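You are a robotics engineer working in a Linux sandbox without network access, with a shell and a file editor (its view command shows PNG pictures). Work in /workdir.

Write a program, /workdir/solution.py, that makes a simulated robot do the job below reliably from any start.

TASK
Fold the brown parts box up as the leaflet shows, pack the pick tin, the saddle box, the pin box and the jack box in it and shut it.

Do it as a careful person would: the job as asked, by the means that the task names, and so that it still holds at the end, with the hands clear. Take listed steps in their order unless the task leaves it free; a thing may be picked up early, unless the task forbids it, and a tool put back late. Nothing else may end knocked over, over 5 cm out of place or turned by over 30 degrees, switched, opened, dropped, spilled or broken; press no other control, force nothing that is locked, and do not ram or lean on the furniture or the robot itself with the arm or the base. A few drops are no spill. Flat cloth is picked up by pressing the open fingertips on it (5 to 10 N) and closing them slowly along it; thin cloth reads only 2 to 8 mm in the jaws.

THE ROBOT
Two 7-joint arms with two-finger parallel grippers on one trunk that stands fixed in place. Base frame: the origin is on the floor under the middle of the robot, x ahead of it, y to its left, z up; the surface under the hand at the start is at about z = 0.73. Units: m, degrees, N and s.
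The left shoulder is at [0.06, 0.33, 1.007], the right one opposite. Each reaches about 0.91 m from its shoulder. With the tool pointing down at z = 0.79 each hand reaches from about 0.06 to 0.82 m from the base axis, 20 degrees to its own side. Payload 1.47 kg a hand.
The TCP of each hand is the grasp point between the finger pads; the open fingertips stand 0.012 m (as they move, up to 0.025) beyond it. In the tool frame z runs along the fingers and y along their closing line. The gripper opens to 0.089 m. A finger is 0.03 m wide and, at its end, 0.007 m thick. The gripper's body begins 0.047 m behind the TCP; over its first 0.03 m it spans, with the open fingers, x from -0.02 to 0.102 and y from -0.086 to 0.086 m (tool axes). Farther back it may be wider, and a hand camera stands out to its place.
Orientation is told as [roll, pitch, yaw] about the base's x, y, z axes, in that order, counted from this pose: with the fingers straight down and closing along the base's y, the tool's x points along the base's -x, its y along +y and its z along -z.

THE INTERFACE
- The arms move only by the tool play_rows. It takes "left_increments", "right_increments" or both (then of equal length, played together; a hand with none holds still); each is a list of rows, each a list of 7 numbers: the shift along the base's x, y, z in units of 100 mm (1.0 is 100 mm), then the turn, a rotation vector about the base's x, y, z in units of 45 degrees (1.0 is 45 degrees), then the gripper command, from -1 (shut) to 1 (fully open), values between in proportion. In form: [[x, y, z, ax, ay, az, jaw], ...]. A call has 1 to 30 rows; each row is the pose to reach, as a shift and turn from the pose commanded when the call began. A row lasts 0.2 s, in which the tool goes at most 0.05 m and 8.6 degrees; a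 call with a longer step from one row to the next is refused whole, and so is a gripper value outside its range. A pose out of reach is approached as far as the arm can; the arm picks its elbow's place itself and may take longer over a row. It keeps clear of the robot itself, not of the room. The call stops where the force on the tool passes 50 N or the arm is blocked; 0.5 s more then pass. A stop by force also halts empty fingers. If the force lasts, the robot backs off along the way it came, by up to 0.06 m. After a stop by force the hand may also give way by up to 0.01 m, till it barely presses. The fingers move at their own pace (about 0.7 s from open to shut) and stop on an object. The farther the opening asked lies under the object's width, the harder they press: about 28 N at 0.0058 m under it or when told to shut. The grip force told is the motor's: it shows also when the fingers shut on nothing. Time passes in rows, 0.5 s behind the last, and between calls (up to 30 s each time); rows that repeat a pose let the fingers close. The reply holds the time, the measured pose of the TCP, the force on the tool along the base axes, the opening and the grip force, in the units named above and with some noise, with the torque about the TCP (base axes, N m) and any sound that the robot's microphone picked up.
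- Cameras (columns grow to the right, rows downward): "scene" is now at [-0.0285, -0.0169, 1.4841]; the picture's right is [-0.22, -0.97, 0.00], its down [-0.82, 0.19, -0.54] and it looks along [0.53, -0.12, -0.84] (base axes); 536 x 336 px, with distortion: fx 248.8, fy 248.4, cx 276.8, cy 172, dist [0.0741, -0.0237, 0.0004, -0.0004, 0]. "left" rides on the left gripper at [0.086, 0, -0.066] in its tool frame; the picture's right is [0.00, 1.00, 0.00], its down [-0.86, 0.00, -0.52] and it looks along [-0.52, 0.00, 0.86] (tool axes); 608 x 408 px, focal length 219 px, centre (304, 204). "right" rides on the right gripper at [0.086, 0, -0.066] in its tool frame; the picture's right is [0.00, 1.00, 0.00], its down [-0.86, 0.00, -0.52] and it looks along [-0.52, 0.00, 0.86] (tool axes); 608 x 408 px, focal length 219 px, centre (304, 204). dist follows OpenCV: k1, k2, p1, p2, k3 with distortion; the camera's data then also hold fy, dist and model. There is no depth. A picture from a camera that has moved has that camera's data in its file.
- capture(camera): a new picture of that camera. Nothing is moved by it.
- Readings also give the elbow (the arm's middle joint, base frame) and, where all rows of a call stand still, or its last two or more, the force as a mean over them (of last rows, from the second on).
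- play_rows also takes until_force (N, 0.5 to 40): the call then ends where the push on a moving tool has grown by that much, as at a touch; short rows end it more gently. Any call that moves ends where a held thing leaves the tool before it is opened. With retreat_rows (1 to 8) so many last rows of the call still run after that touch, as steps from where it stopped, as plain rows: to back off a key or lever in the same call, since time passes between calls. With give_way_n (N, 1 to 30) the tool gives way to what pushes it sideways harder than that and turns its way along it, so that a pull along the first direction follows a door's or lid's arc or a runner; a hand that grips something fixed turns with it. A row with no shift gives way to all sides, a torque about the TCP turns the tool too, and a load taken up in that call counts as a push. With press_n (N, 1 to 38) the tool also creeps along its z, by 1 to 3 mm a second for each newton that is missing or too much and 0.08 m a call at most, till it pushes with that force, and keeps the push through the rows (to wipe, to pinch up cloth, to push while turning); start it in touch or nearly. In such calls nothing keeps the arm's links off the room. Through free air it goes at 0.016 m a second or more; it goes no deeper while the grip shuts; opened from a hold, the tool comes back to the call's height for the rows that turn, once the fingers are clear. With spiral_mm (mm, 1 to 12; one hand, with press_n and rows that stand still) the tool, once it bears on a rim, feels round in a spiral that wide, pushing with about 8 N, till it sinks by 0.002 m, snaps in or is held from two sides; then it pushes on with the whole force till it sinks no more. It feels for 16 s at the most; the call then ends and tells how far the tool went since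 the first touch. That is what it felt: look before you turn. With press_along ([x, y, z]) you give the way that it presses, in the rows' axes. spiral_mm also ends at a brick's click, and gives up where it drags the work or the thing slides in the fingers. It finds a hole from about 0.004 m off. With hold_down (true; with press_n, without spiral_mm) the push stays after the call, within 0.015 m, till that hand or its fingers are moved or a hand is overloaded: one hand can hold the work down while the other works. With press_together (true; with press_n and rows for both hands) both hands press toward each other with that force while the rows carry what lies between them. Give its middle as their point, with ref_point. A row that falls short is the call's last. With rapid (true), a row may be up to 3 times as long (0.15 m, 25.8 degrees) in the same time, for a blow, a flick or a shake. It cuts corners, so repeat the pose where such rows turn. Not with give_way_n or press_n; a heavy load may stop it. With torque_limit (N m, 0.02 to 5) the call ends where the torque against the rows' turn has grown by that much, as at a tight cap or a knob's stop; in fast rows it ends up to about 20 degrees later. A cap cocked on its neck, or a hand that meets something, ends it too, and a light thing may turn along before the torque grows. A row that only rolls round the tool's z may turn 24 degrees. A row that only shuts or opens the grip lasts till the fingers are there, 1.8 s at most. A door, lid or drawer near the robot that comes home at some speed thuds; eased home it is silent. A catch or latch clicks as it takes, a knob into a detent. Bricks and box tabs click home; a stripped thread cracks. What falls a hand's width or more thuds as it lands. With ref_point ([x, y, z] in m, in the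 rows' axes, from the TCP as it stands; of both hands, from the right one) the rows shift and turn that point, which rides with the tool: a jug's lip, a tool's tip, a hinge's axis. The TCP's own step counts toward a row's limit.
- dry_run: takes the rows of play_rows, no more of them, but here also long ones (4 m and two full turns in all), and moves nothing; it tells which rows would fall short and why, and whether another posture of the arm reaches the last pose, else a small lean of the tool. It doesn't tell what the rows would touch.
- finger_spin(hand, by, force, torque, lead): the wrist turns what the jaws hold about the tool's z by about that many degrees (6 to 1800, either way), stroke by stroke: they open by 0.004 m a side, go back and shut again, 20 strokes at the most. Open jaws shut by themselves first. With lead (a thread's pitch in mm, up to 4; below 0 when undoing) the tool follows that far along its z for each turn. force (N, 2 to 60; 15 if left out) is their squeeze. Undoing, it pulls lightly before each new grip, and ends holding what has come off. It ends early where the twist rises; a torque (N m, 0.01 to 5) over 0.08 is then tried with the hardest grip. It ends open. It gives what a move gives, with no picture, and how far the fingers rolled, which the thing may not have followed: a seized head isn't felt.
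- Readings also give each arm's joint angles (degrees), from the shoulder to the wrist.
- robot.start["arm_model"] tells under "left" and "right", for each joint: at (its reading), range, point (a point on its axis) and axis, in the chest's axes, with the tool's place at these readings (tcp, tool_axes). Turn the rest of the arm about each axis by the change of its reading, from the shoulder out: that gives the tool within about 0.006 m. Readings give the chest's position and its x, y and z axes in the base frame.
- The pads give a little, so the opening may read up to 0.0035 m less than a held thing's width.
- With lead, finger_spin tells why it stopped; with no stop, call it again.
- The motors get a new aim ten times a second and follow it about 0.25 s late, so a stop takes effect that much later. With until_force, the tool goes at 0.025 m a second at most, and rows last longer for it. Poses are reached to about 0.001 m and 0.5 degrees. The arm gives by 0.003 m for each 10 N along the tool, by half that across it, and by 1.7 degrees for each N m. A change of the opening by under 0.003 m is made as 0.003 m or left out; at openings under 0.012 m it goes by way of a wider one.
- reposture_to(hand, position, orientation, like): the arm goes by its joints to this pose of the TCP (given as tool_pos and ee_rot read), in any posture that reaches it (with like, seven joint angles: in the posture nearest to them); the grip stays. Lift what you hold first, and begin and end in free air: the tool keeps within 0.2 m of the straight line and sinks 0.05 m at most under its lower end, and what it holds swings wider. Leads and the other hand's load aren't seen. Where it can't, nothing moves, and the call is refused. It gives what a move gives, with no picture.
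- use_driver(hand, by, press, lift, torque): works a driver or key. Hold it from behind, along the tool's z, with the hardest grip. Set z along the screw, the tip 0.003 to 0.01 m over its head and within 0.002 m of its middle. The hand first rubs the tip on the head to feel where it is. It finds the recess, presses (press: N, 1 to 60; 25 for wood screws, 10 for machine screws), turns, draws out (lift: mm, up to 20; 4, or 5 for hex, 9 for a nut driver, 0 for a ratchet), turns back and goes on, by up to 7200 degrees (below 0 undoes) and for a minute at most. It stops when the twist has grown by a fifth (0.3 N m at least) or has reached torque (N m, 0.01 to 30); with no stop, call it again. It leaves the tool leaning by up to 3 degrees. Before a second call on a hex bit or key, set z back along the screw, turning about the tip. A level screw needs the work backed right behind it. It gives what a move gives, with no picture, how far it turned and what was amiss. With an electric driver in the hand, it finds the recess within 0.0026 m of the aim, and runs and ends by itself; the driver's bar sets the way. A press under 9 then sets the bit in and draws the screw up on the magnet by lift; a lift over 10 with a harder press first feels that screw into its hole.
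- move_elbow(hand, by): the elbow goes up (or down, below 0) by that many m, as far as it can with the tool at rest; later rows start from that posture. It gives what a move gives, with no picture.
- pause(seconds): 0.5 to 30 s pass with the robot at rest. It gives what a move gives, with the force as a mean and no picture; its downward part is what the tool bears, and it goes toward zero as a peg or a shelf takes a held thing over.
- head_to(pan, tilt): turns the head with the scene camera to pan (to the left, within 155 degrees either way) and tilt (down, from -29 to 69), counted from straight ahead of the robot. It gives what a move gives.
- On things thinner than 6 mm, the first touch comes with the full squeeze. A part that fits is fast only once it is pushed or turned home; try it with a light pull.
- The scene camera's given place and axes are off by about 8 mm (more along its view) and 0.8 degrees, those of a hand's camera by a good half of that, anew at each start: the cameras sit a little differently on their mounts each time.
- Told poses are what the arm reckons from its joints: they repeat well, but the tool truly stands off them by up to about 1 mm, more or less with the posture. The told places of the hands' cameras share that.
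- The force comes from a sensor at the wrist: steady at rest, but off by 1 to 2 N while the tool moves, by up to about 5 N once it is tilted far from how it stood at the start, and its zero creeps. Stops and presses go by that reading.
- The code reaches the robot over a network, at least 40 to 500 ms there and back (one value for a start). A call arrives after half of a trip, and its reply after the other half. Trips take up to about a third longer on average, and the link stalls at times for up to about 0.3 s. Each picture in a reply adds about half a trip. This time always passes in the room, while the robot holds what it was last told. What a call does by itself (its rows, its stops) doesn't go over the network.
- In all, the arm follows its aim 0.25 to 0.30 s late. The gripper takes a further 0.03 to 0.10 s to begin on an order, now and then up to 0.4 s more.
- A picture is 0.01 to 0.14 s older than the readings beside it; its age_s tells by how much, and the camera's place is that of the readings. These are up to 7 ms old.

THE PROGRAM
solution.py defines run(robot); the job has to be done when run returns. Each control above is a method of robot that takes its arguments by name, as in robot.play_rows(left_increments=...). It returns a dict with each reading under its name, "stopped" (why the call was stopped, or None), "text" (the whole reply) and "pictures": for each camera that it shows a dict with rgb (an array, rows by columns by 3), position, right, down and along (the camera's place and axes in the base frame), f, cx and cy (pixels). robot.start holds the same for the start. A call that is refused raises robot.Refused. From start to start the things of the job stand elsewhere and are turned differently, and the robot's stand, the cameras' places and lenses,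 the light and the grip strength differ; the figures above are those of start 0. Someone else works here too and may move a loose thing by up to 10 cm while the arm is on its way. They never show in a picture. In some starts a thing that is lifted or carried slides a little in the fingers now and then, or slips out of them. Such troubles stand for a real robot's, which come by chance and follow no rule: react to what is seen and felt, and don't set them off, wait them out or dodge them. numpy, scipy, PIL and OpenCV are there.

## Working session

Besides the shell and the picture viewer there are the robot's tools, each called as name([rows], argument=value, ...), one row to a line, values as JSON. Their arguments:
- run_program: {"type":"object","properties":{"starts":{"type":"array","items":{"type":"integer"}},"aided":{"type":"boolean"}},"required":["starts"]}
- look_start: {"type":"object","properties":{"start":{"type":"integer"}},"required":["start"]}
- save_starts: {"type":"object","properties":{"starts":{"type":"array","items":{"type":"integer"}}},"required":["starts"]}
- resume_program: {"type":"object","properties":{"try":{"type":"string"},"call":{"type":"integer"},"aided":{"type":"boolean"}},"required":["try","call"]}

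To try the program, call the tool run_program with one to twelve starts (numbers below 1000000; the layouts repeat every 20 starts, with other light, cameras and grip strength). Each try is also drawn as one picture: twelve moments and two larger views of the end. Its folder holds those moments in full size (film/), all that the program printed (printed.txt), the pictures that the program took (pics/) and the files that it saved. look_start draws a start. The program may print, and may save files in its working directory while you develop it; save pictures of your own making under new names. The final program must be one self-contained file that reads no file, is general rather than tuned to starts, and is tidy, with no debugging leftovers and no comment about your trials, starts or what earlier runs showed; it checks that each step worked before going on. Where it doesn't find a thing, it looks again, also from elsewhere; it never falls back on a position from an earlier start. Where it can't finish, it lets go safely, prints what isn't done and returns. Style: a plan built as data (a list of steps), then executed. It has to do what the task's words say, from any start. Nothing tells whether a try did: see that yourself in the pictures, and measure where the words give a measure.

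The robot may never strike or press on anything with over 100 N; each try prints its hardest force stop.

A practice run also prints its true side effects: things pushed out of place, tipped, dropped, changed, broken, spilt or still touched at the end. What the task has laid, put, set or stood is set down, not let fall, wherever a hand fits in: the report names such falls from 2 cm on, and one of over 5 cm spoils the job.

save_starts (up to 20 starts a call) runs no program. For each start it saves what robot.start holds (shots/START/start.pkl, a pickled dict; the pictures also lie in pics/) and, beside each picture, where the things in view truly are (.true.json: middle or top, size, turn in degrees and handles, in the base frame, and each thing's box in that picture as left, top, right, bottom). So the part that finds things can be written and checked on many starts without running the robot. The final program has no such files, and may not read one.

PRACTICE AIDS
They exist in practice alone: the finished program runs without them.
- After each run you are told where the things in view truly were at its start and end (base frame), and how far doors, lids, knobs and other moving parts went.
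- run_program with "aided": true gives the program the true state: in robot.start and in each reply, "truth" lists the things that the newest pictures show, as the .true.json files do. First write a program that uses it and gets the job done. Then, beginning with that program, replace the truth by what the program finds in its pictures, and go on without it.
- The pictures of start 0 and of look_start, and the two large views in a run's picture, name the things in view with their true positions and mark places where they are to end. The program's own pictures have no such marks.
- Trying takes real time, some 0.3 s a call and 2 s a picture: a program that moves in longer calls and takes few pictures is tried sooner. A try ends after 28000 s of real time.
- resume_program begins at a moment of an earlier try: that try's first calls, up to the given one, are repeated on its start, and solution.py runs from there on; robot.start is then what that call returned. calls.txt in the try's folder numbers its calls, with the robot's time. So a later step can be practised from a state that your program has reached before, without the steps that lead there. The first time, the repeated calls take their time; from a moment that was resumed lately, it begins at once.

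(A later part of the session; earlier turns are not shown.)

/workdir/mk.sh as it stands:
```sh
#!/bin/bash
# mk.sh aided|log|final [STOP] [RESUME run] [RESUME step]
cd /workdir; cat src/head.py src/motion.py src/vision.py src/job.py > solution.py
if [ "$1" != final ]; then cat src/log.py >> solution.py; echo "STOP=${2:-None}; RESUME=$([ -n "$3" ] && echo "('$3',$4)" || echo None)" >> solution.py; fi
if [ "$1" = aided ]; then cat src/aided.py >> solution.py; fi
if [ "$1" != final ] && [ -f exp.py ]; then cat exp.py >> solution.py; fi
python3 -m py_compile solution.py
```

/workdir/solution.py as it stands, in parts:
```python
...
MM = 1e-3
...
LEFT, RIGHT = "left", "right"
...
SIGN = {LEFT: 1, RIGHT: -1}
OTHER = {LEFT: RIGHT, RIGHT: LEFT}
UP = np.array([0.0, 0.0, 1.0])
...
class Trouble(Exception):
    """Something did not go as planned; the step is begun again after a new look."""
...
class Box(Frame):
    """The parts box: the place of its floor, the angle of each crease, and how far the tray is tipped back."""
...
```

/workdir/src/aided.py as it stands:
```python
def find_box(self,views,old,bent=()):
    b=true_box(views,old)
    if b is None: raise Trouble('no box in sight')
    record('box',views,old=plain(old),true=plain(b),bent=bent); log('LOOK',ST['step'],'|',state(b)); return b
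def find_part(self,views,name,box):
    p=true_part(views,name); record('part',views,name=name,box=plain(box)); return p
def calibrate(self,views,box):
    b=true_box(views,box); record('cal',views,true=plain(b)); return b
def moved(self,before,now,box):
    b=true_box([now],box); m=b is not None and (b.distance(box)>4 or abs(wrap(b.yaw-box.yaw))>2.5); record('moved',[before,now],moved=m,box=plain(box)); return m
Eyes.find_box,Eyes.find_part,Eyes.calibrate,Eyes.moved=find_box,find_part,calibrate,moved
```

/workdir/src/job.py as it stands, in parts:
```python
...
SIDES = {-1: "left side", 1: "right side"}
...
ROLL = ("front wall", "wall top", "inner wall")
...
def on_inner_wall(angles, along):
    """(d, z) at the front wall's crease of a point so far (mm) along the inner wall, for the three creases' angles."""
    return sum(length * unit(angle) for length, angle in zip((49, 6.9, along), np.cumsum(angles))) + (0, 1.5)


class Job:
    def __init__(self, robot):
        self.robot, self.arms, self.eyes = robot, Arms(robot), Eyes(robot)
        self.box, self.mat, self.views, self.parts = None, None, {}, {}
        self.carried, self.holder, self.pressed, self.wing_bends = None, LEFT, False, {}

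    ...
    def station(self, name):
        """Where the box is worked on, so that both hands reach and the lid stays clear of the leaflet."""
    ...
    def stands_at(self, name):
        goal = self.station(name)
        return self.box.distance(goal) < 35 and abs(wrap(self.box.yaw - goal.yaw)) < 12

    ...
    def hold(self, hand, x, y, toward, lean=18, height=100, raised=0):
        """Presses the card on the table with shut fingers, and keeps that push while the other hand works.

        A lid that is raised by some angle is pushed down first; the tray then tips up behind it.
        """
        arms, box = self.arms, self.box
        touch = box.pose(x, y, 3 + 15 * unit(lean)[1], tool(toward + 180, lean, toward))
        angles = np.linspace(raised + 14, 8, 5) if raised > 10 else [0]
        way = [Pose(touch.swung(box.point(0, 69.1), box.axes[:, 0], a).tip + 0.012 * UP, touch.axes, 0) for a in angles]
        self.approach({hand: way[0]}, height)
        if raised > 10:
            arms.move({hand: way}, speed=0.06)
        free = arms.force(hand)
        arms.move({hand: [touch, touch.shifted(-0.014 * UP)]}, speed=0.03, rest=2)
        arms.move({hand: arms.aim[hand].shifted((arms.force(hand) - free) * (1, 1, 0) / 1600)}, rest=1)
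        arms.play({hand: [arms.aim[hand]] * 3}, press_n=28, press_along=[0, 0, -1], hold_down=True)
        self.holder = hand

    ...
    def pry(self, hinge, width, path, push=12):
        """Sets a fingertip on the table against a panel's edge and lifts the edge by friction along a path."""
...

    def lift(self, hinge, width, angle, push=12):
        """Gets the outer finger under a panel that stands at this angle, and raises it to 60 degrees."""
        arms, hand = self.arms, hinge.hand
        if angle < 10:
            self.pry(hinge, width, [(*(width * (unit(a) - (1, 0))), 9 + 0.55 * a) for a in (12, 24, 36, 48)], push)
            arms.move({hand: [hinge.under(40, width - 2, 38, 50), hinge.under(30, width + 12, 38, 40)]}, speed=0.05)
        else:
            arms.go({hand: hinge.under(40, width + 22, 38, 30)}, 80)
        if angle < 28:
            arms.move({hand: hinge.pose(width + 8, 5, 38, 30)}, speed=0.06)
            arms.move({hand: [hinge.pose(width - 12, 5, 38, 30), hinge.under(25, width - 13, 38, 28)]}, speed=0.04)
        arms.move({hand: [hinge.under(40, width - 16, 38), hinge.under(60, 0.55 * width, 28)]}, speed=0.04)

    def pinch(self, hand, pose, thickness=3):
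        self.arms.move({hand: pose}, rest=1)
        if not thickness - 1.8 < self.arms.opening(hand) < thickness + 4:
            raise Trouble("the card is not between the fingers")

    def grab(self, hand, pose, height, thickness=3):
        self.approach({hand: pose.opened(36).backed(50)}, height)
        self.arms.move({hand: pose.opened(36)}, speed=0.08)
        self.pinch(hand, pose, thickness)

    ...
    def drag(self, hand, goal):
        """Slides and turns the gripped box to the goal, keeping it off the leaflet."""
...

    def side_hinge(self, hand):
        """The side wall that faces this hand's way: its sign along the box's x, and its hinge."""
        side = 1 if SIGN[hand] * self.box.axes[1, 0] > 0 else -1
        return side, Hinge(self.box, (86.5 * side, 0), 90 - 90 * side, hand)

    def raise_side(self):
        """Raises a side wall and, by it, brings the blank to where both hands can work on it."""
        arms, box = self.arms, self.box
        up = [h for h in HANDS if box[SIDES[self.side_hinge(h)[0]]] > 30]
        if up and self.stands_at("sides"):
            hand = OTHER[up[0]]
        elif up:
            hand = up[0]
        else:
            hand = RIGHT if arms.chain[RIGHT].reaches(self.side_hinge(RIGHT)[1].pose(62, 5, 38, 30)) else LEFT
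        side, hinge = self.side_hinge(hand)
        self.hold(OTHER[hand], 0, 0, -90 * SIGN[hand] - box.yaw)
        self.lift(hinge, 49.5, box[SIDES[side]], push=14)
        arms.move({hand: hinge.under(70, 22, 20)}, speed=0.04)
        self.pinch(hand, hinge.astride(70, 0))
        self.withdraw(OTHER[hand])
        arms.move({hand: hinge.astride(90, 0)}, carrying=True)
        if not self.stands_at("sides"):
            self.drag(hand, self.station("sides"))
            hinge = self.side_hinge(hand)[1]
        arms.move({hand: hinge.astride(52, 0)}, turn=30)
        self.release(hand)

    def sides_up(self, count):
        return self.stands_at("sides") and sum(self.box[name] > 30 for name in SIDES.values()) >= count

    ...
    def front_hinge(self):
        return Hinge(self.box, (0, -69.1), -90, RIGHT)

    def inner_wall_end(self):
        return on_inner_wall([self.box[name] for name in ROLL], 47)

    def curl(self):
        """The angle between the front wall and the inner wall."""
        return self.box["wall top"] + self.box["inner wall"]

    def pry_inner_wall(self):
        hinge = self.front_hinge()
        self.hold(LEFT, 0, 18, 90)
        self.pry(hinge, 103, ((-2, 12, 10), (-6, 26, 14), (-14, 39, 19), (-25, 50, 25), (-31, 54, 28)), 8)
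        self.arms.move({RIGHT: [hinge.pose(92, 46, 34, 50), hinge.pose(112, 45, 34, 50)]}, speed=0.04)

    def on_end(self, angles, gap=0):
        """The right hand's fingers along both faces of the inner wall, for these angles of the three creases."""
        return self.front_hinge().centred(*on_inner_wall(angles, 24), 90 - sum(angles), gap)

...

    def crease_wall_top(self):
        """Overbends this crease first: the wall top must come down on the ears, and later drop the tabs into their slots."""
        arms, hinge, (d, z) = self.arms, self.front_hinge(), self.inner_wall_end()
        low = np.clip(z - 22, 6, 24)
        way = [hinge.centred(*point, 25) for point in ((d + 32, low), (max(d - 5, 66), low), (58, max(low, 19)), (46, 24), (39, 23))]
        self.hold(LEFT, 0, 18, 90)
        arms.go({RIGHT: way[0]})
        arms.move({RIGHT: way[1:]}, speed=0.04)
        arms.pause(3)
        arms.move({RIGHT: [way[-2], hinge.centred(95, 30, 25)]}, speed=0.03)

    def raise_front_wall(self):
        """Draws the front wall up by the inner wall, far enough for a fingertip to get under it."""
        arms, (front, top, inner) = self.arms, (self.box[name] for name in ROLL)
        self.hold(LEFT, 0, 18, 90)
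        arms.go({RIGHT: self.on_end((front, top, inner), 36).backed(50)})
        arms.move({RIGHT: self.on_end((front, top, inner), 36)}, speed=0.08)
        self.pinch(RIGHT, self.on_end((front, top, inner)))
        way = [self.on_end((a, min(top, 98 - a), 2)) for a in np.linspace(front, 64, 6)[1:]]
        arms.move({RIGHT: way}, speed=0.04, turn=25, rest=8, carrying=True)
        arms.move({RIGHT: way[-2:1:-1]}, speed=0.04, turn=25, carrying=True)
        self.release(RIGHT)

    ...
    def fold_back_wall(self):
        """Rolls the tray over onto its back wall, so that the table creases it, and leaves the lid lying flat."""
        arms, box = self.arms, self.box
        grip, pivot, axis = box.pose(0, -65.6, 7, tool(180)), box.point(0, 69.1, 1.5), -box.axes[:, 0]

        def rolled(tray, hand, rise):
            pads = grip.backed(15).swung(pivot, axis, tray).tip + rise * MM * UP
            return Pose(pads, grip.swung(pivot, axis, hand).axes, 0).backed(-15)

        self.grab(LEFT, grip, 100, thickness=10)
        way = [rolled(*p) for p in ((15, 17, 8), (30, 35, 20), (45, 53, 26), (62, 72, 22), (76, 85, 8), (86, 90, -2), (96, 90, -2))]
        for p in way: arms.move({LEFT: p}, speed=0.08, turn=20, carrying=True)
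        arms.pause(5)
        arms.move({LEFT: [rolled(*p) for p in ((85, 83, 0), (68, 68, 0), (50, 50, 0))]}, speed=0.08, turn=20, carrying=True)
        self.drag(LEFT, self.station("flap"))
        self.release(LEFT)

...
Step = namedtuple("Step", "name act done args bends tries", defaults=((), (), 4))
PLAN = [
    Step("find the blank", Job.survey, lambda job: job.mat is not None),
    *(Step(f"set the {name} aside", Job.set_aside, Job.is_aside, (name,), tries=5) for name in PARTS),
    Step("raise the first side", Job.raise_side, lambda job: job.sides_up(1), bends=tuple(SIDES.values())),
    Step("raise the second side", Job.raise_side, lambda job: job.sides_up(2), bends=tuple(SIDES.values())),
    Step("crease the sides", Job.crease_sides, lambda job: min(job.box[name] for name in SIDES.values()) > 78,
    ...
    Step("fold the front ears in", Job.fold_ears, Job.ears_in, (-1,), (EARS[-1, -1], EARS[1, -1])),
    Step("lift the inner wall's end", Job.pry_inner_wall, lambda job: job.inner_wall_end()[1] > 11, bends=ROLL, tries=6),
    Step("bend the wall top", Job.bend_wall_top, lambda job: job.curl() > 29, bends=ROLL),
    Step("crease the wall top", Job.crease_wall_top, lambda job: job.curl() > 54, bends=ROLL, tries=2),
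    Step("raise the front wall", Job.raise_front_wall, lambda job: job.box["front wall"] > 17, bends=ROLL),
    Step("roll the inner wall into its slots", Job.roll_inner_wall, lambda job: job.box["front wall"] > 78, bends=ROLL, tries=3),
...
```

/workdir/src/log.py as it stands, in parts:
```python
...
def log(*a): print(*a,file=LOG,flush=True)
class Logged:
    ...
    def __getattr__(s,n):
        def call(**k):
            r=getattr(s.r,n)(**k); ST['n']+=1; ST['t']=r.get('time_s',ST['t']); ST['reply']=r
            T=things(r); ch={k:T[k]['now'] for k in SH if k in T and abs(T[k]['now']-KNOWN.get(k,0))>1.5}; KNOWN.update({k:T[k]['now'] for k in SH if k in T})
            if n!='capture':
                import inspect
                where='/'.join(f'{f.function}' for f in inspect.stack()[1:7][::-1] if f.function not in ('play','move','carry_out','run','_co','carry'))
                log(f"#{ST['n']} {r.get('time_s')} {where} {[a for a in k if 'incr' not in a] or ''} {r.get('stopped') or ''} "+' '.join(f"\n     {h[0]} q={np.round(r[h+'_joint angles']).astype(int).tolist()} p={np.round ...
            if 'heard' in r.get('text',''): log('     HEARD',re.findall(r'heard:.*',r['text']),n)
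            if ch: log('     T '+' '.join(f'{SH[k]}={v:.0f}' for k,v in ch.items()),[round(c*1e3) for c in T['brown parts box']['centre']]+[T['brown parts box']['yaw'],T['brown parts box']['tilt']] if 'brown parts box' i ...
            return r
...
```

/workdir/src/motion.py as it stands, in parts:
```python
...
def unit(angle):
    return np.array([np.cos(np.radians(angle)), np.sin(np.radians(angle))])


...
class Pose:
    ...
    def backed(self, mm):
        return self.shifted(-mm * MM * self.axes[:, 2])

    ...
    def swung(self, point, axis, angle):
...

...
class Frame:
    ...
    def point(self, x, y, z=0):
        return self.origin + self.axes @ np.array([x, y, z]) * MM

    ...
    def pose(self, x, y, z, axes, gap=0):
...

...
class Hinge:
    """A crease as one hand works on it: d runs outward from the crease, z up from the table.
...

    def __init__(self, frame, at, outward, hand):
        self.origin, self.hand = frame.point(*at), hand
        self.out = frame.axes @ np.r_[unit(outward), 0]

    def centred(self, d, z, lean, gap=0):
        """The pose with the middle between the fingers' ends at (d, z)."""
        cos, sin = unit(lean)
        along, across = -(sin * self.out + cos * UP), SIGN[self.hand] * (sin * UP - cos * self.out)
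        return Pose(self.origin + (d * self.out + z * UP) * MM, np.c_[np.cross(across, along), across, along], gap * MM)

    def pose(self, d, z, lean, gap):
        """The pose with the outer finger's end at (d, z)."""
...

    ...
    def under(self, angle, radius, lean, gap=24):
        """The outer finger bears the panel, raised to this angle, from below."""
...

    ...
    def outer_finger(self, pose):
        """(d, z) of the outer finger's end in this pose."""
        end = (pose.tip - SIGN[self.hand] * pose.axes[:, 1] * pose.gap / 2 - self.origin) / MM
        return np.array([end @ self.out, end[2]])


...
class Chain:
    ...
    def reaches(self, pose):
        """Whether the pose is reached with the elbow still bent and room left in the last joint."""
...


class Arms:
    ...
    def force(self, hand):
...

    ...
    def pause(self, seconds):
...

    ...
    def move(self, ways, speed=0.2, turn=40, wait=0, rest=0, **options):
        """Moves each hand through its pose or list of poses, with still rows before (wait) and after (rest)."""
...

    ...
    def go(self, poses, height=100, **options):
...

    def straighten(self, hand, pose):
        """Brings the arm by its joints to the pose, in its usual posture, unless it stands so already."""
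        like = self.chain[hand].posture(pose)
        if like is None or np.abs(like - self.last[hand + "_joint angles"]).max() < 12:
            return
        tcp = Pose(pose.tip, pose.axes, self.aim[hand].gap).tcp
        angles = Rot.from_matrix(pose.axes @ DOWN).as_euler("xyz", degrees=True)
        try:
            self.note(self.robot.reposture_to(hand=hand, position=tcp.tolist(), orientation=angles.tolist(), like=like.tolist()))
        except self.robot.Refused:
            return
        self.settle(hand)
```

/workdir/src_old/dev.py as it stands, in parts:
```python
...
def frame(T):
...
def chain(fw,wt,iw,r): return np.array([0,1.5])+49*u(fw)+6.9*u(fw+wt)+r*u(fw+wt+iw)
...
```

```bash
cd /workdir && python3 - <<'E'
s=open('src/motion.py').read()
s=s.replace('''    def __init__(self, frame, at, outward, hand):
        self.origin, self.hand = frame.point(*at), hand
''','''    def __init__(self, frame, at, outward, hand, flipped=False):
        self.origin, self.hand, self.sign = frame.point(*at), hand, SIGN[hand] * (-1 if flipped else 1)
''').replace("SIGN[self.hand] * (sin * UP","self.sign * (sin * UP").replace("pose.tip - SIGN[self.hand] * pose.axes","pose.tip - self.sign * pose.axes")
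s=s.replace('''    def straighten(self''','''    def could_go(self, hand, poses):
        """Whether the robot expects to reach each of these poses in turn, from where the hand is now."""
        rows = self.rows(hand, self.way(hand, poses[0], 100) + poses[1:])
        reply = self.robot.dry_run(**{hand + "_increments": rows})
        print({k: v for k, v in reply.items() if k != 'text'}, reply["text"])
        return "short" not in reply["text"]

    def straighten(self''')
open('src/motion.py','w').write(s)
s=open('src/job.py').read()
s=s.replace('''    def side_hinge(self, hand):''','''    def side_hinge(self, hand, flipped=False):''').replace("90 - 90 * side, hand)\n\n    def raise_side","90 - 90 * side, hand, flipped)\n\n    def raise_side")
a=s.index('        if up and self.stands_at("sides"):'); b=s.index('        self.hold(OTHER[hand], 0, 0, -90')
s=s[:a]+'''        hands = [OTHER[up[0]]] if up and self.stands_at("sides") else up[:1] or (RIGHT, LEFT)
        for hand, flipped in ((h, f) for h in hands for f in (False, True)):
            side, hinge = self.side_hinge(hand, flipped)
            way = [hinge.pose(56, 5, lean, 50) for lean in (9, 16, 24, 31, 38)] + [hinge.astride(a, 0) for a in (60, 70, 80, 90)]
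            if arms.could_go(hand, way) and arms.chain[hand].reaches(hinge.pose(62, 5, 38, 30)):
                break
'''+s[b:]
s=s.replace("hinge = self.side_hinge(hand)[1]\n        arms.move({hand: hinge.astride(52","hinge = self.side_hinge(hand, flipped)[1]\n        arms.move({hand: hinge.astride(52")
s=s.replace("press_n=28,","press_n=26,")
# ramp with a check
a=s.index('    def lift(self'); b=s.index('    def pinch(self')
s=s[:a]+'''    def slip_under(self, hinge, width):
        """Slides the outer finger, as a ramp, under a panel's edge that stands ajar."""
        arms, hand = self.arms, hinge.hand
        arms.move({hand: hinge.pose(width + 8, 5, 38, 30)}, speed=0.06, rest=1)
        free = arms.force(hand)
        arms.move({hand: hinge.pose(width - 9, 5, 38, 30)}, speed=0.04, rest=1)
        if (arms.force(hand) - free) @ hinge.out > 7:
            raise Trouble("the fingertip has met the card's edge")

    def lift(self, hinge, width, angle, push=12):
        """Gets the outer finger under a panel that stands at this angle, and raises it to 60 degrees."""
        arms, hand = self.arms, hinge.hand
        if angle < 10:
            self.pry(hinge, width, [(*(width * (unit(a) - (1, 0))), 9 + 0.55 * a) for a in (12, 24, 36, 48)], push)
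            arms.move({hand: [hinge.under(40, width - 2, 38, 50), hinge.under(30, width + 12, 38, 40)]}, speed=0.05)
        else:
            arms.go({hand: hinge.under(40, width + 22, 38, 30)}, 80)
        way = [hinge.under(40, width - 16, 38), hinge.under(60, 0.55 * width, 28)]
        if angle < 28:
            self.slip_under(hinge, width)
            way = [hinge.pose(width - 12, 5, 38, 30), hinge.under(25, width - 13, 38, 28)] + way
        arms.move({hand: way}, speed=0.04)

'''+s[b:]
a=s.index('    def pry_inner_wall(self):'); b=s.index('    def raise_front_wall')
s=s[:a]+'''    def crease_wall_top(self):
        """Overbends this crease first: the wall top must come down on the ears, and later drop the tabs into their slots."""
        arms, hinge = self.arms, Hinge(self.box, (36, -118.1), -90, RIGHT)
        self.hold(LEFT, -60, -89, 180, lean=24)
        if self.curl() < 12:
            self.pry(hinge, 54, [(*(54 * (unit(a) - (1, 0))), 9 + 0.5 * a) for a in (12, 24, 36, 48)], 10)
            arms.move({RIGHT: [hinge.under(40, 52, 38, 50), hinge.under(30, 66, 38, 40)]}, speed=0.05)
        else:
            arms.go({RIGHT: hinge.under(40, 76, 38, 30)}, 80)
        self.slip_under(hinge, 54)
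        way = [hinge.pose(*p) for p in ((22, 6, 38, 30), (13, 11, 38, 30), (7, 15, 30, 28), (2, 17, 22, 28), (-3, 18, 16, 30))]
        for p in way: arms.move({RIGHT: p}, speed=0.03)
        arms.pause(5)
        arms.move({RIGHT: way[-2:0:-1] + [hinge.pose(45, 14, 38, 44), hinge.pose(70, 50, 38, 44)]}, speed=0.03)

'''+s[b:]
s=s.replace('''    def inner_wall_end(self):
        return on_inner_wall([self.box[name] for name in ROLL], 47)

''','')
s=s.replace('''        arms, (front, top, inner) = self.arms, (self.box[name] for name in ROLL)
        self.hold(LEFT, 0, 18, 90)
        arms.go({RIGHT: self.on_end((front, top, inner), 36).backed(50)})
        arms.move({RIGHT: self.on_end((front, top, inner), 36)}, speed=0.08)
        self.pinch(RIGHT, self.on_end((front, top, inner)))
        way = [self.on_end((a, min(top, 98 - a), 2)) for a in np.linspace(front, 64, 6)[1:]]
''','''        arms, hinge, (front, top, inner) = self.arms, self.front_hinge(), (self.box[name] for name in ROLL)

        def astride(*angles):
            return hinge.centred(*on_inner_wall(angles, 24), 90 - sum(angles))

        self.hold(LEFT, 0, 18, 90)
        self.grab(RIGHT, astride(front, top, inner), 100)
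        way = [astride(a, min(top, 100 - a - inner / 2), inner / 2) for a in np.linspace(front, 62, 6)[1:]]
''')
a=s.index('    Step("lift the inner wall'); b=s.index('    Step("raise the front wall"')
s=s[:a]+'''    Step("crease the wall top", Job.crease_wall_top, lambda job: job.curl() > 45, bends=ROLL, tries=5),
'''+s[b:]
s=s.replace('''        def rolled(tray, hand, rise):
            pads = grip.backed(15).swung(pivot, axis, tray).tip + rise * MM * UP
''','''        def rolled(tray, hand, back, rise):
            pads = grip.backed(15).swung(pivot, axis, tray).tip + box.axes @ (0, -back, rise) * MM
''').replace("((15, 17, 8), (30, 35, 20), (45, 53, 26), (62, 72, 22), (76, 85, 8), (86, 90, -2), (96, 90, -2))","((15, 17, 8, 6), (30, 35, 20, 14), (45, 52, 34, 18), (62, 70, 50, 14), (76, 83, 64, 6),\n                                    (86, 90, 70, -2), (96, 90, 70, -2))").replace("((85, 83, 0), (68, 68, 0), (50, 50, 0))","((85, 83, 70, 0), (68, 68, 70, 0), (50, 50, 70, 0))")
s=s.replace('''        self.drag(LEFT, self.station("flap"))
''','''        self.box = Box(*box.point(0, -70)[:2], box.yaw, box.angles)
        self.drag(LEFT, self.station("flap"))
''')
s=s.replace('Job.raise_side, lambda job: job.sides_up(1), bends=tuple(SIDES.values())','Job.raise_side, lambda job: job.sides_up(1), bends=tuple(SIDES.values()), tries=6')
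s=s.replace('Job.raise_side, lambda job: job.sides_up(2), bends=tuple(SIDES.values())','Job.raise_side, lambda job: job.sides_up(2), bends=tuple(SIDES.values()), tries=6')
open('src/job.py','w').write(s)
s=open('src/log.py').read()
s=s.replace("if n!='capture':","if n not in ('capture','dry_run'):").replace("or n=='pause')","or n=='pause' or 'limit' in str(r.get('stopped')))")
s=s.replace("r=getattr(s.r,n)(**k); ST['n']+=1;","r=getattr(s.r,n)(**k); ST['n']+=1\n            if n=='dry_run': return r\n           ").replace("            ST['t']=r.get","            ST['t']=r.get")
open('src/log.py','w').write(s)
E
sed -n 10,16p src/log.py | cut -c1-120; ./mk.sh aided 17; python3 -c "
exec(open('solution.py').read().split('# ====')[0])
for i,s in enumerate(PLAN): print(i,s.name,end='; ')"; grep "^==" runs/074_start[24]/log.txt | grep -E "first side|lift the"
```

```text
    def __init__(s,robot): s.r=robot; s.start=robot.start; s.Refused=robot.Refused
    def __getattr__(s,n):
        def call(**k):
            r=getattr(s.r,n)(**k); ST['n']+=1
            if n=='dry_run': return r
            ST['t']=r.get('time_s',ST['t']); ST['reply']=r
            T=things(r); ch={k:T[k]['now'] for k in SH if k in T and abs(T[k]['now']-KNOWN.get(k,0))>1.5}; KNOWN.update(
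0 find the blank; 1 set the saddle box aside; 2 set the pin box aside; 3 set the pick tin aside; 4 set the jack box aside; 5 raise the first side; 6 raise the second side; 7 crease the sides; 8 turn the front to the right hand; 9 fold the back ears in; 10 fold the front ears in; 11 crease the wall top; 12 raise the front wall; 13 roll the inner wall into its slots; 14 press the tabs home; 15 fold the back wall up; 16 bring the flap to the left hand; 17 fold the lid's flap; 18 turn the wings to the hands; 19 fold the left lid wing; 20 fold the right lid wing; 21 set the tray down; 22 bring the tray to the parts; 23 pack the saddle box; 24 pack the pin box; 25 pack the pick tin; 26 pack the jack box; 27 shut the lid; runs/074_start2/log.txt:== raise the first side (after call 65)
runs/074_start2/log.txt:== lift the inner wall's end (after call 223)
runs/074_start4/log.txt:== raise the first side (after call 79)
runs/074_start4/log.txt:== lift the inner wall's end (after call 220)
```

```bash
cd /workdir; ls; cat mk.sh; wc -l src/*.py; cat src/head.py src/motion.py
```

```text
__pycache__
crop.py
dv.py
lg.sh
lib0.py
mk.sh
mock.py
pics
runs
shots
solution.py
src
src_old
st.sh
start0
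t.py
t1.py
v
#!/bin/bash
# mk.sh aided|log|final [STOP] [RESUME run] [RESUME step]
cd /workdir; cat src/head.py src/motion.py src/vision.py src/job.py > solution.py
if [ "$1" != final ]; then cat src/log.py >> solution.py; echo "STOP=${2:-None}; RESUME=$([ -n "$3" ] && echo "('$3',$4)" || echo None)" >> solution.py; fi
if [ "$1" = aided ]; then cat src/aided.py >> solution.py; fi
if [ "$1" != final ] && [ -f exp.py ]; then cat exp.py >> solution.py; fi
python3 -m py_compile solution.py
   11 src/aided.py
   31 src/head.py
  620 src/job.py
   77 src/log.py
  283 src/motion.py
   97 src/vision.py
 1119 total
"""Folds the parts box as its leaflet shows, packs the four parts and shuts the lid.

The job is the list PLAN at the end of this file. Each step has a test, made on what the cameras and the
fingers report, and is repeated until that test holds. Points in the base frame are in m; points in a Frame
or at a Hinge are in mm; angles are in degrees.
"""
import re
from collections import namedtuple

import cv2
import numpy as np
from scipy.spatial.transform import Rotation as Rot

MM = 1e-3
TABLE = 0.73
LEFT, RIGHT = "left", "right"
HANDS = (LEFT, RIGHT)
SIGN = {LEFT: 1, RIGHT: -1}
OTHER = {LEFT: RIGHT, RIGHT: LEFT}
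UP = np.array([0.0, 0.0, 1.0])
DOWN = np.diag([-1.0, 1.0, -1.0])
FULL = 0.0889

# Length, width and height of each part, and its place in the box.
PARTS = {"saddle box": (58, 34, 17), "pin box": (52, 36, 16), "pick tin": (56, 38, 16), "jack box": (54, 40, 18)}
SLOTS = {"saddle box": (-36, 28), "pin box": (38, 28), "pick tin": (37, -22), "jack box": (-38, -22)}


class Trouble(Exception):
    """Something did not go as planned; the step is begun again after a new look."""


# ---------------------------------------------------------------- geometry

def rot(axis, angle):
    return Rot.from_euler(axis, angle, degrees=True).as_matrix()


def unit(angle):
    return np.array([np.cos(np.radians(angle)), np.sin(np.radians(angle))])


def bearing(vector):
    return np.degrees(np.arctan2(vector[1], vector[0]))


def wrap(angle, period=360):
    return (angle + period / 2) % period - period / 2


def tool(yaw, lean=0, toward=0):
    """Axes of a tool that points down, is turned by yaw and leans its body toward a bearing."""
    return rot("z", toward) @ rot("y", lean) @ rot("z", yaw - toward) @ DOWN


def tip_length(gap):
    """How far the fingers' ends stand beyond the TCP at this opening."""
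    return np.sqrt(0.055 ** 2 - (0.03547 - (FULL - gap) / 2) ** 2) - 0.03004


class Pose:
    """A hand's pose: the point between the fingers' ends, the tool's axes and the opening."""

    def __init__(self, tip, axes, gap):
        self.tip, self.axes, self.gap = np.array(tip, float), np.array(axes, float), float(gap)

    @property
    def tcp(self):
        return self.tip - self.axes[:, 2] * tip_length(self.gap)

    def shifted(self, by):
        return Pose(self.tip + by, self.axes, self.gap)

    def backed(self, mm):
        return self.shifted(-mm * MM * self.axes[:, 2])

    def opened(self, mm):
        return Pose(self.tip, self.axes, min(mm * MM, FULL))

    def swung(self, point, axis, angle):
        turn = Rot.from_rotvec(np.radians(angle) * np.asarray(axis)).as_matrix()
        return Pose(point + turn @ (self.tip - point), turn @ self.axes, self.gap)

    def toward(self, other, part):
        turn = Rot.from_rotvec(part * Rot.from_matrix(other.axes @ self.axes.T).as_rotvec()).as_matrix()
        return Pose(self.tip + part * (other.tip - self.tip), turn @ self.axes, self.gap + part * (other.gap - self.gap))


class Frame:
    """A place and a turn on the table."""

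    def __init__(self, x, y, yaw):
        self.origin, self.yaw, self.axes = np.array([x, y, TABLE]), yaw, rot("z", yaw)

    def point(self, x, y, z=0):
        return self.origin + self.axes @ np.array([x, y, z]) * MM

    def local(self, point):
        return (point - self.origin) @ self.axes / MM

    def pose(self, x, y, z, axes, gap=0):
        return Pose(self.point(x, y, z), self.axes @ axes, min(gap * MM, FULL))

    def distance(self, other):
        return np.linalg.norm(self.origin - other.origin) / MM


class Hinge:
    """A crease as one hand works on it: d runs outward from the crease, z up from the table.

    The fingers close across the crease, and the hand leans outward.
    """

    def __init__(self, frame, at, outward, hand, flipped=False):
        self.origin, self.hand, self.sign = frame.point(*at), hand, SIGN[hand] * (-1 if flipped else 1)
        self.out = frame.axes @ np.r_[unit(outward), 0]

    def centred(self, d, z, lean, gap=0):
        """The pose with the middle between the fingers' ends at (d, z)."""
        cos, sin = unit(lean)
        along, across = -(sin * self.out + cos * UP), self.sign * (sin * UP - cos * self.out)
        return Pose(self.origin + (d * self.out + z * UP) * MM, np.c_[np.cross(across, along), across, along], gap * MM)

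    def pose(self, d, z, lean, gap):
        """The pose with the outer finger's end at (d, z)."""
        cos, sin = unit(lean)
        return self.centred(d - cos * gap / 2, z + sin * gap / 2, lean, gap)

    def spanning(self, inner, outer):
        """The pose with the two fingers' ends at these points."""
        span = np.subtract(inner, outer)
        return self.pose(*outer, 180 - bearing(span) % 360, np.hypot(*span))

    def under(self, angle, radius, lean, gap=24):
        """The outer finger bears the panel, raised to this angle, from below."""
        return self.pose(*(radius * unit(angle) + 1.5 * unit(angle - 90) + (0, 1.5)), lean, gap)

    def astride(self, angle, gap, radius=22):
        """The fingers lie along both faces of the panel, raised to this angle."""
        return self.centred(*(radius * unit(angle) + (0, 1.5)), 90 - angle, gap)

    def outer_finger(self, pose):
        """(d, z) of the outer finger's end in this pose."""
        end = (pose.tip - self.sign * pose.axes[:, 1] * pose.gap / 2 - self.origin) / MM
        return np.array([end @ self.out, end[2]])


# ---------------------------------------------------------------- the arms

class Chain:
    """One arm's kinematics, in the base frame."""

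    def __init__(self, model, chest, chest_axes):
        self.zero, self.limits = np.radians(model["at"]), np.radians(model["range"])
        self.points = chest + np.array(model["point"]) @ chest_axes
        self.spin = np.array(model["axis"]) @ chest_axes
        self.spin /= np.linalg.norm(self.spin, axis=1)[:, None]
        self.tcp = chest + np.array(model["tcp"]) @ chest_axes
        self.axes = Rot.from_matrix((np.array(model["tool_axes"]) @ chest_axes).T).as_matrix()
        self.shoulder = self.points[0]

    def forward(self, q):
        turns = Rot.from_rotvec(self.spin * (q - self.zero)[:, None]).as_matrix()
        r, t, points, spins = np.eye(3), np.zeros(3), [], []
        for turn, point, spin in zip(turns, self.points, self.spin):
            points.append(r @ point + t)
            spins.append(r @ spin)
            r, t = r @ turn, t + r @ (point - turn @ point)
        return r @ self.tcp + t, r @ self.axes, np.array(points), np.array(spins)

    def solve(self, pose, q, rest):
        """Joint angles near q that reach the pose, drawn toward the rest posture; None if there are none."""
        weight = np.array([0.3, 0.3, 1.0, 0.0, 0.3, 0.1, 0.02])
        for step in range(60):
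            tcp, axes, points, spins = self.forward(q)
            error = np.r_[pose.tcp - tcp, 0.3 * Rot.from_matrix(pose.axes @ axes.T).as_rotvec()]
            if step > 20 and np.linalg.norm(error) < 5e-4:
                return q
            jacobian = np.vstack([np.cross(spins, tcp - points).T, 0.3 * spins.T])
            inverse = jacobian.T @ np.linalg.inv(jacobian @ jacobian.T + 1e-4 * np.eye(6))
            change = inverse @ error + (step < 20) * 0.5 * (np.eye(7) - inverse @ jacobian) @ (weight * (rest - q))
            change *= min(1.0, 0.4 / (np.abs(change).max() + 1e-9))
            q = np.clip(q + change, self.limits[:, 0] + 0.1, self.limits[:, 1] - 0.1)
        return None

    def posture(self, pose):
        """Joint angles with the elbow up, the forearm unrolled and the last joint near its middle, or None."""
        wrist = pose.tcp - 0.25 * pose.axes[:, 2] - self.shoulder
        rest = np.radians([bearing(wrist) * self.spin[0, 2], 15, 0, 115, 0, 60, 0])
        found = [self.solve(pose, np.r_[rest[:6], roll], rest) for roll in (0, 2, -2)]
        found = [q for q in found if q is not None]
        weight = np.array([0.3, 0.3, 1, 0, 0.5, 0.1, 0.1])
        return np.degrees(min(found, key=lambda q: weight @ (q - rest) ** 2)) if found else None

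    def reaches(self, pose):
        """Whether the pose is reached with the elbow still bent and room left in the last joint."""
        q = self.posture(pose)
        return q is not None and q[3] > 50 and abs(q[6]) < 155


class Arms:
    """Moves the hands through poses and keeps track of what they were last told."""

    def __init__(self, robot):
        self.robot, self.last, self.clicks = robot, robot.start, 0
        chest, chest_axes = np.array(self.last["chest position"]), np.array(self.last["chest axes"])
        self.chain = {h: Chain(self.last["arm_model"][h], chest, chest_axes) for h in HANDS}
        self.aim = {h: self.measured(h) for h in HANDS}

    def measured(self, hand, gap=None):
        axes = Rot.from_euler("xyz", self.last[hand + "_ee_rot"], degrees=True).as_matrix() @ DOWN
        gap = np.clip(self.last[hand + "_opening"], 0, FULL) if gap is None else gap
        return Pose(np.array(self.last[hand + "_tool_pos"]) + axes[:, 2] * tip_length(gap), axes, gap)

    def force(self, hand):
        return np.array(self.last[hand + "_ft_force"])

    def opening(self, hand):
        return self.last[hand + "_opening"] / MM

    def note(self, reply):
        self.last = reply
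        self.clicks += "".join(re.findall(r"heard:.*", reply["text"])).count("click")

    def pause(self, seconds):
        self.note(self.robot.pause(seconds=seconds))

    def settle(self, *hands):
        """Takes the measured poses as the aims, as the robot does after a stop."""
        for hand in hands:
            self.aim[hand] = self.measured(hand, self.aim[hand].gap)

    def rows(self, hand, poses):
        base = self.aim[hand]
        return [np.r_[(p.tcp - base.tcp) * 10, Rot.from_matrix(p.axes @ base.axes.T).as_rotvec(degrees=True) / 45,
                      np.clip(2 * p.gap / FULL - 1, -1, 1)].tolist() for p in poses]

    def play(self, poses, carrying=False, **options):
        """Plays one pose a row. Card that slides off a fingertip is no loss unless the hand is carrying it."""
        while len(next(iter(poses.values()))):
            part, poses = {h: p[:30] for h, p in poses.items()}, {h: p[30:] for h, p in poses.items()}
            self.note(self.robot.play_rows(**{h + "_increments": self.rows(h, p) for h, p in part.items()}, **options))
            self.aim.update({h: p[-1] for h, p in part.items()})
            why = self.last["stopped"] or next((key for key in self.last if "out of reach" in key), None)
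            if why or options:
                self.settle(*(HANDS if self.last["stopped"] else part))
            if why and (carrying or options or "left the tool" not in why):
                raise Trouble(why)
            if why:
                row = int(re.search(r"row (\d+)", why).group(1))
                rest = {h: p[min(row, len(p) - 1):] + poses[h] for h, p in part.items()}
                lead = self.between({h: [self.aim[h], p[0]] for h, p in rest.items()}, 0.1, 30)
                poses = {h: lead[h] + p[1:] for h, p in rest.items()}

    @staticmethod
    def between(ways, speed, turn):
        """Rows along the hands' waypoints, within a speed (m/s) and a rate of turn (degrees/s)."""
        poses = {h: [] for h in ways}
        for i in range(len(next(iter(ways.values()))) - 1):
            seconds = max(max(np.linalg.norm(b.tcp - a.tcp) / speed, np.linalg.norm(b.tip - a.tip) / speed,
                              np.degrees(Rot.from_matrix(b.axes @ a.axes.T).magnitude()) / turn, abs(b.gap - a.gap) / 0.1)
                          for a, b in (w[i:i + 2] for w in ways.values()))
            count = int(np.ceil(seconds / 0.2 - 1e-6))
            for h, w in ways.items():
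                poses[h] += [w[i].toward(w[i + 1], (k + 1) / count) for k in range(count)]
        return {h: p or [ways[h][-1]] for h, p in poses.items()}

    def move(self, ways, speed=0.2, turn=40, wait=0, rest=0, **options):
        """Moves each hand through its pose or list of poses, with still rows before (wait) and after (rest)."""
        ways = {h: w if isinstance(w, list) else [w] for h, w in ways.items()}
        poses = self.between({h: [self.aim[h]] + w for h, w in ways.items()}, speed, turn)
        self.play({h: [self.aim[h]] * wait + p + [p[-1]] * rest for h, p in poses.items()}, **options)

    @staticmethod
    def turn_of(hand, axes):
        """The tool's turn about the vertical, counted within the range that this arm's wrist has."""
        _, _, z, w = Rot.from_matrix(axes @ DOWN).as_quat()
        middle = 130 * SIGN[hand]
        return middle + wrap(np.degrees(2 * np.arctan2(z, w)) - middle)

    def way(self, hand, pose, height):
        """Waypoints up to a height (mm), across with the wrist turning the way that it can, and down to the pose."""
        high = [Pose([*p.tip[:2], max(p.tip[2], TABLE + height * MM)], p.axes, p.gap) for p in (self.aim[hand], pose)]
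        turns = [self.turn_of(hand, p.axes) for p in high]
        leans = [Pose(p.tip, p.axes @ DOWN @ rot("z", -t), p.gap) for p, t in zip(high, turns)]
        way = []
        for part in np.linspace(0, 1, 5):
            p = leans[0].toward(leans[1], part)
            way.append(Pose(p.tip, p.axes @ rot("z", np.interp(part, (0, 1), turns)) @ DOWN, p.gap))
        return way + [high[1].toward(pose, 0.85), pose]

    def go(self, poses, height=100, **options):
        self.move({h: self.way(h, p, height) for h, p in poses.items()}, speed=0.22, turn=42, **options)

    def could_go(self, hand, poses):
        """Whether the robot expects to reach each of these poses in turn, from where the hand is now."""
        rows = self.rows(hand, self.way(hand, poses[0], 100) + poses[1:])
        reply = self.robot.dry_run(**{hand + "_increments": rows})
        print({k: v for k, v in reply.items() if k != 'text'}, reply["text"])
        return "short" not in reply["text"]

    def straighten(self, hand, pose):
        """Brings the arm by its joints to the pose, in its usual posture, unless it stands so already."""
        like = self.chain[hand].posture(pose)
        if like is None or np.abs(like - self.last[hand + "_joint angles"]).max() < 12:
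            return
        tcp = Pose(pose.tip, pose.axes, self.aim[hand].gap).tcp
        angles = Rot.from_matrix(pose.axes @ DOWN).as_euler("xyz", degrees=True)
        try:
            self.note(self.robot.reposture_to(hand=hand, position=tcp.tolist(), orientation=angles.tolist(), like=like.tolist()))
        except self.robot.Refused:
            return
        self.settle(hand)
```

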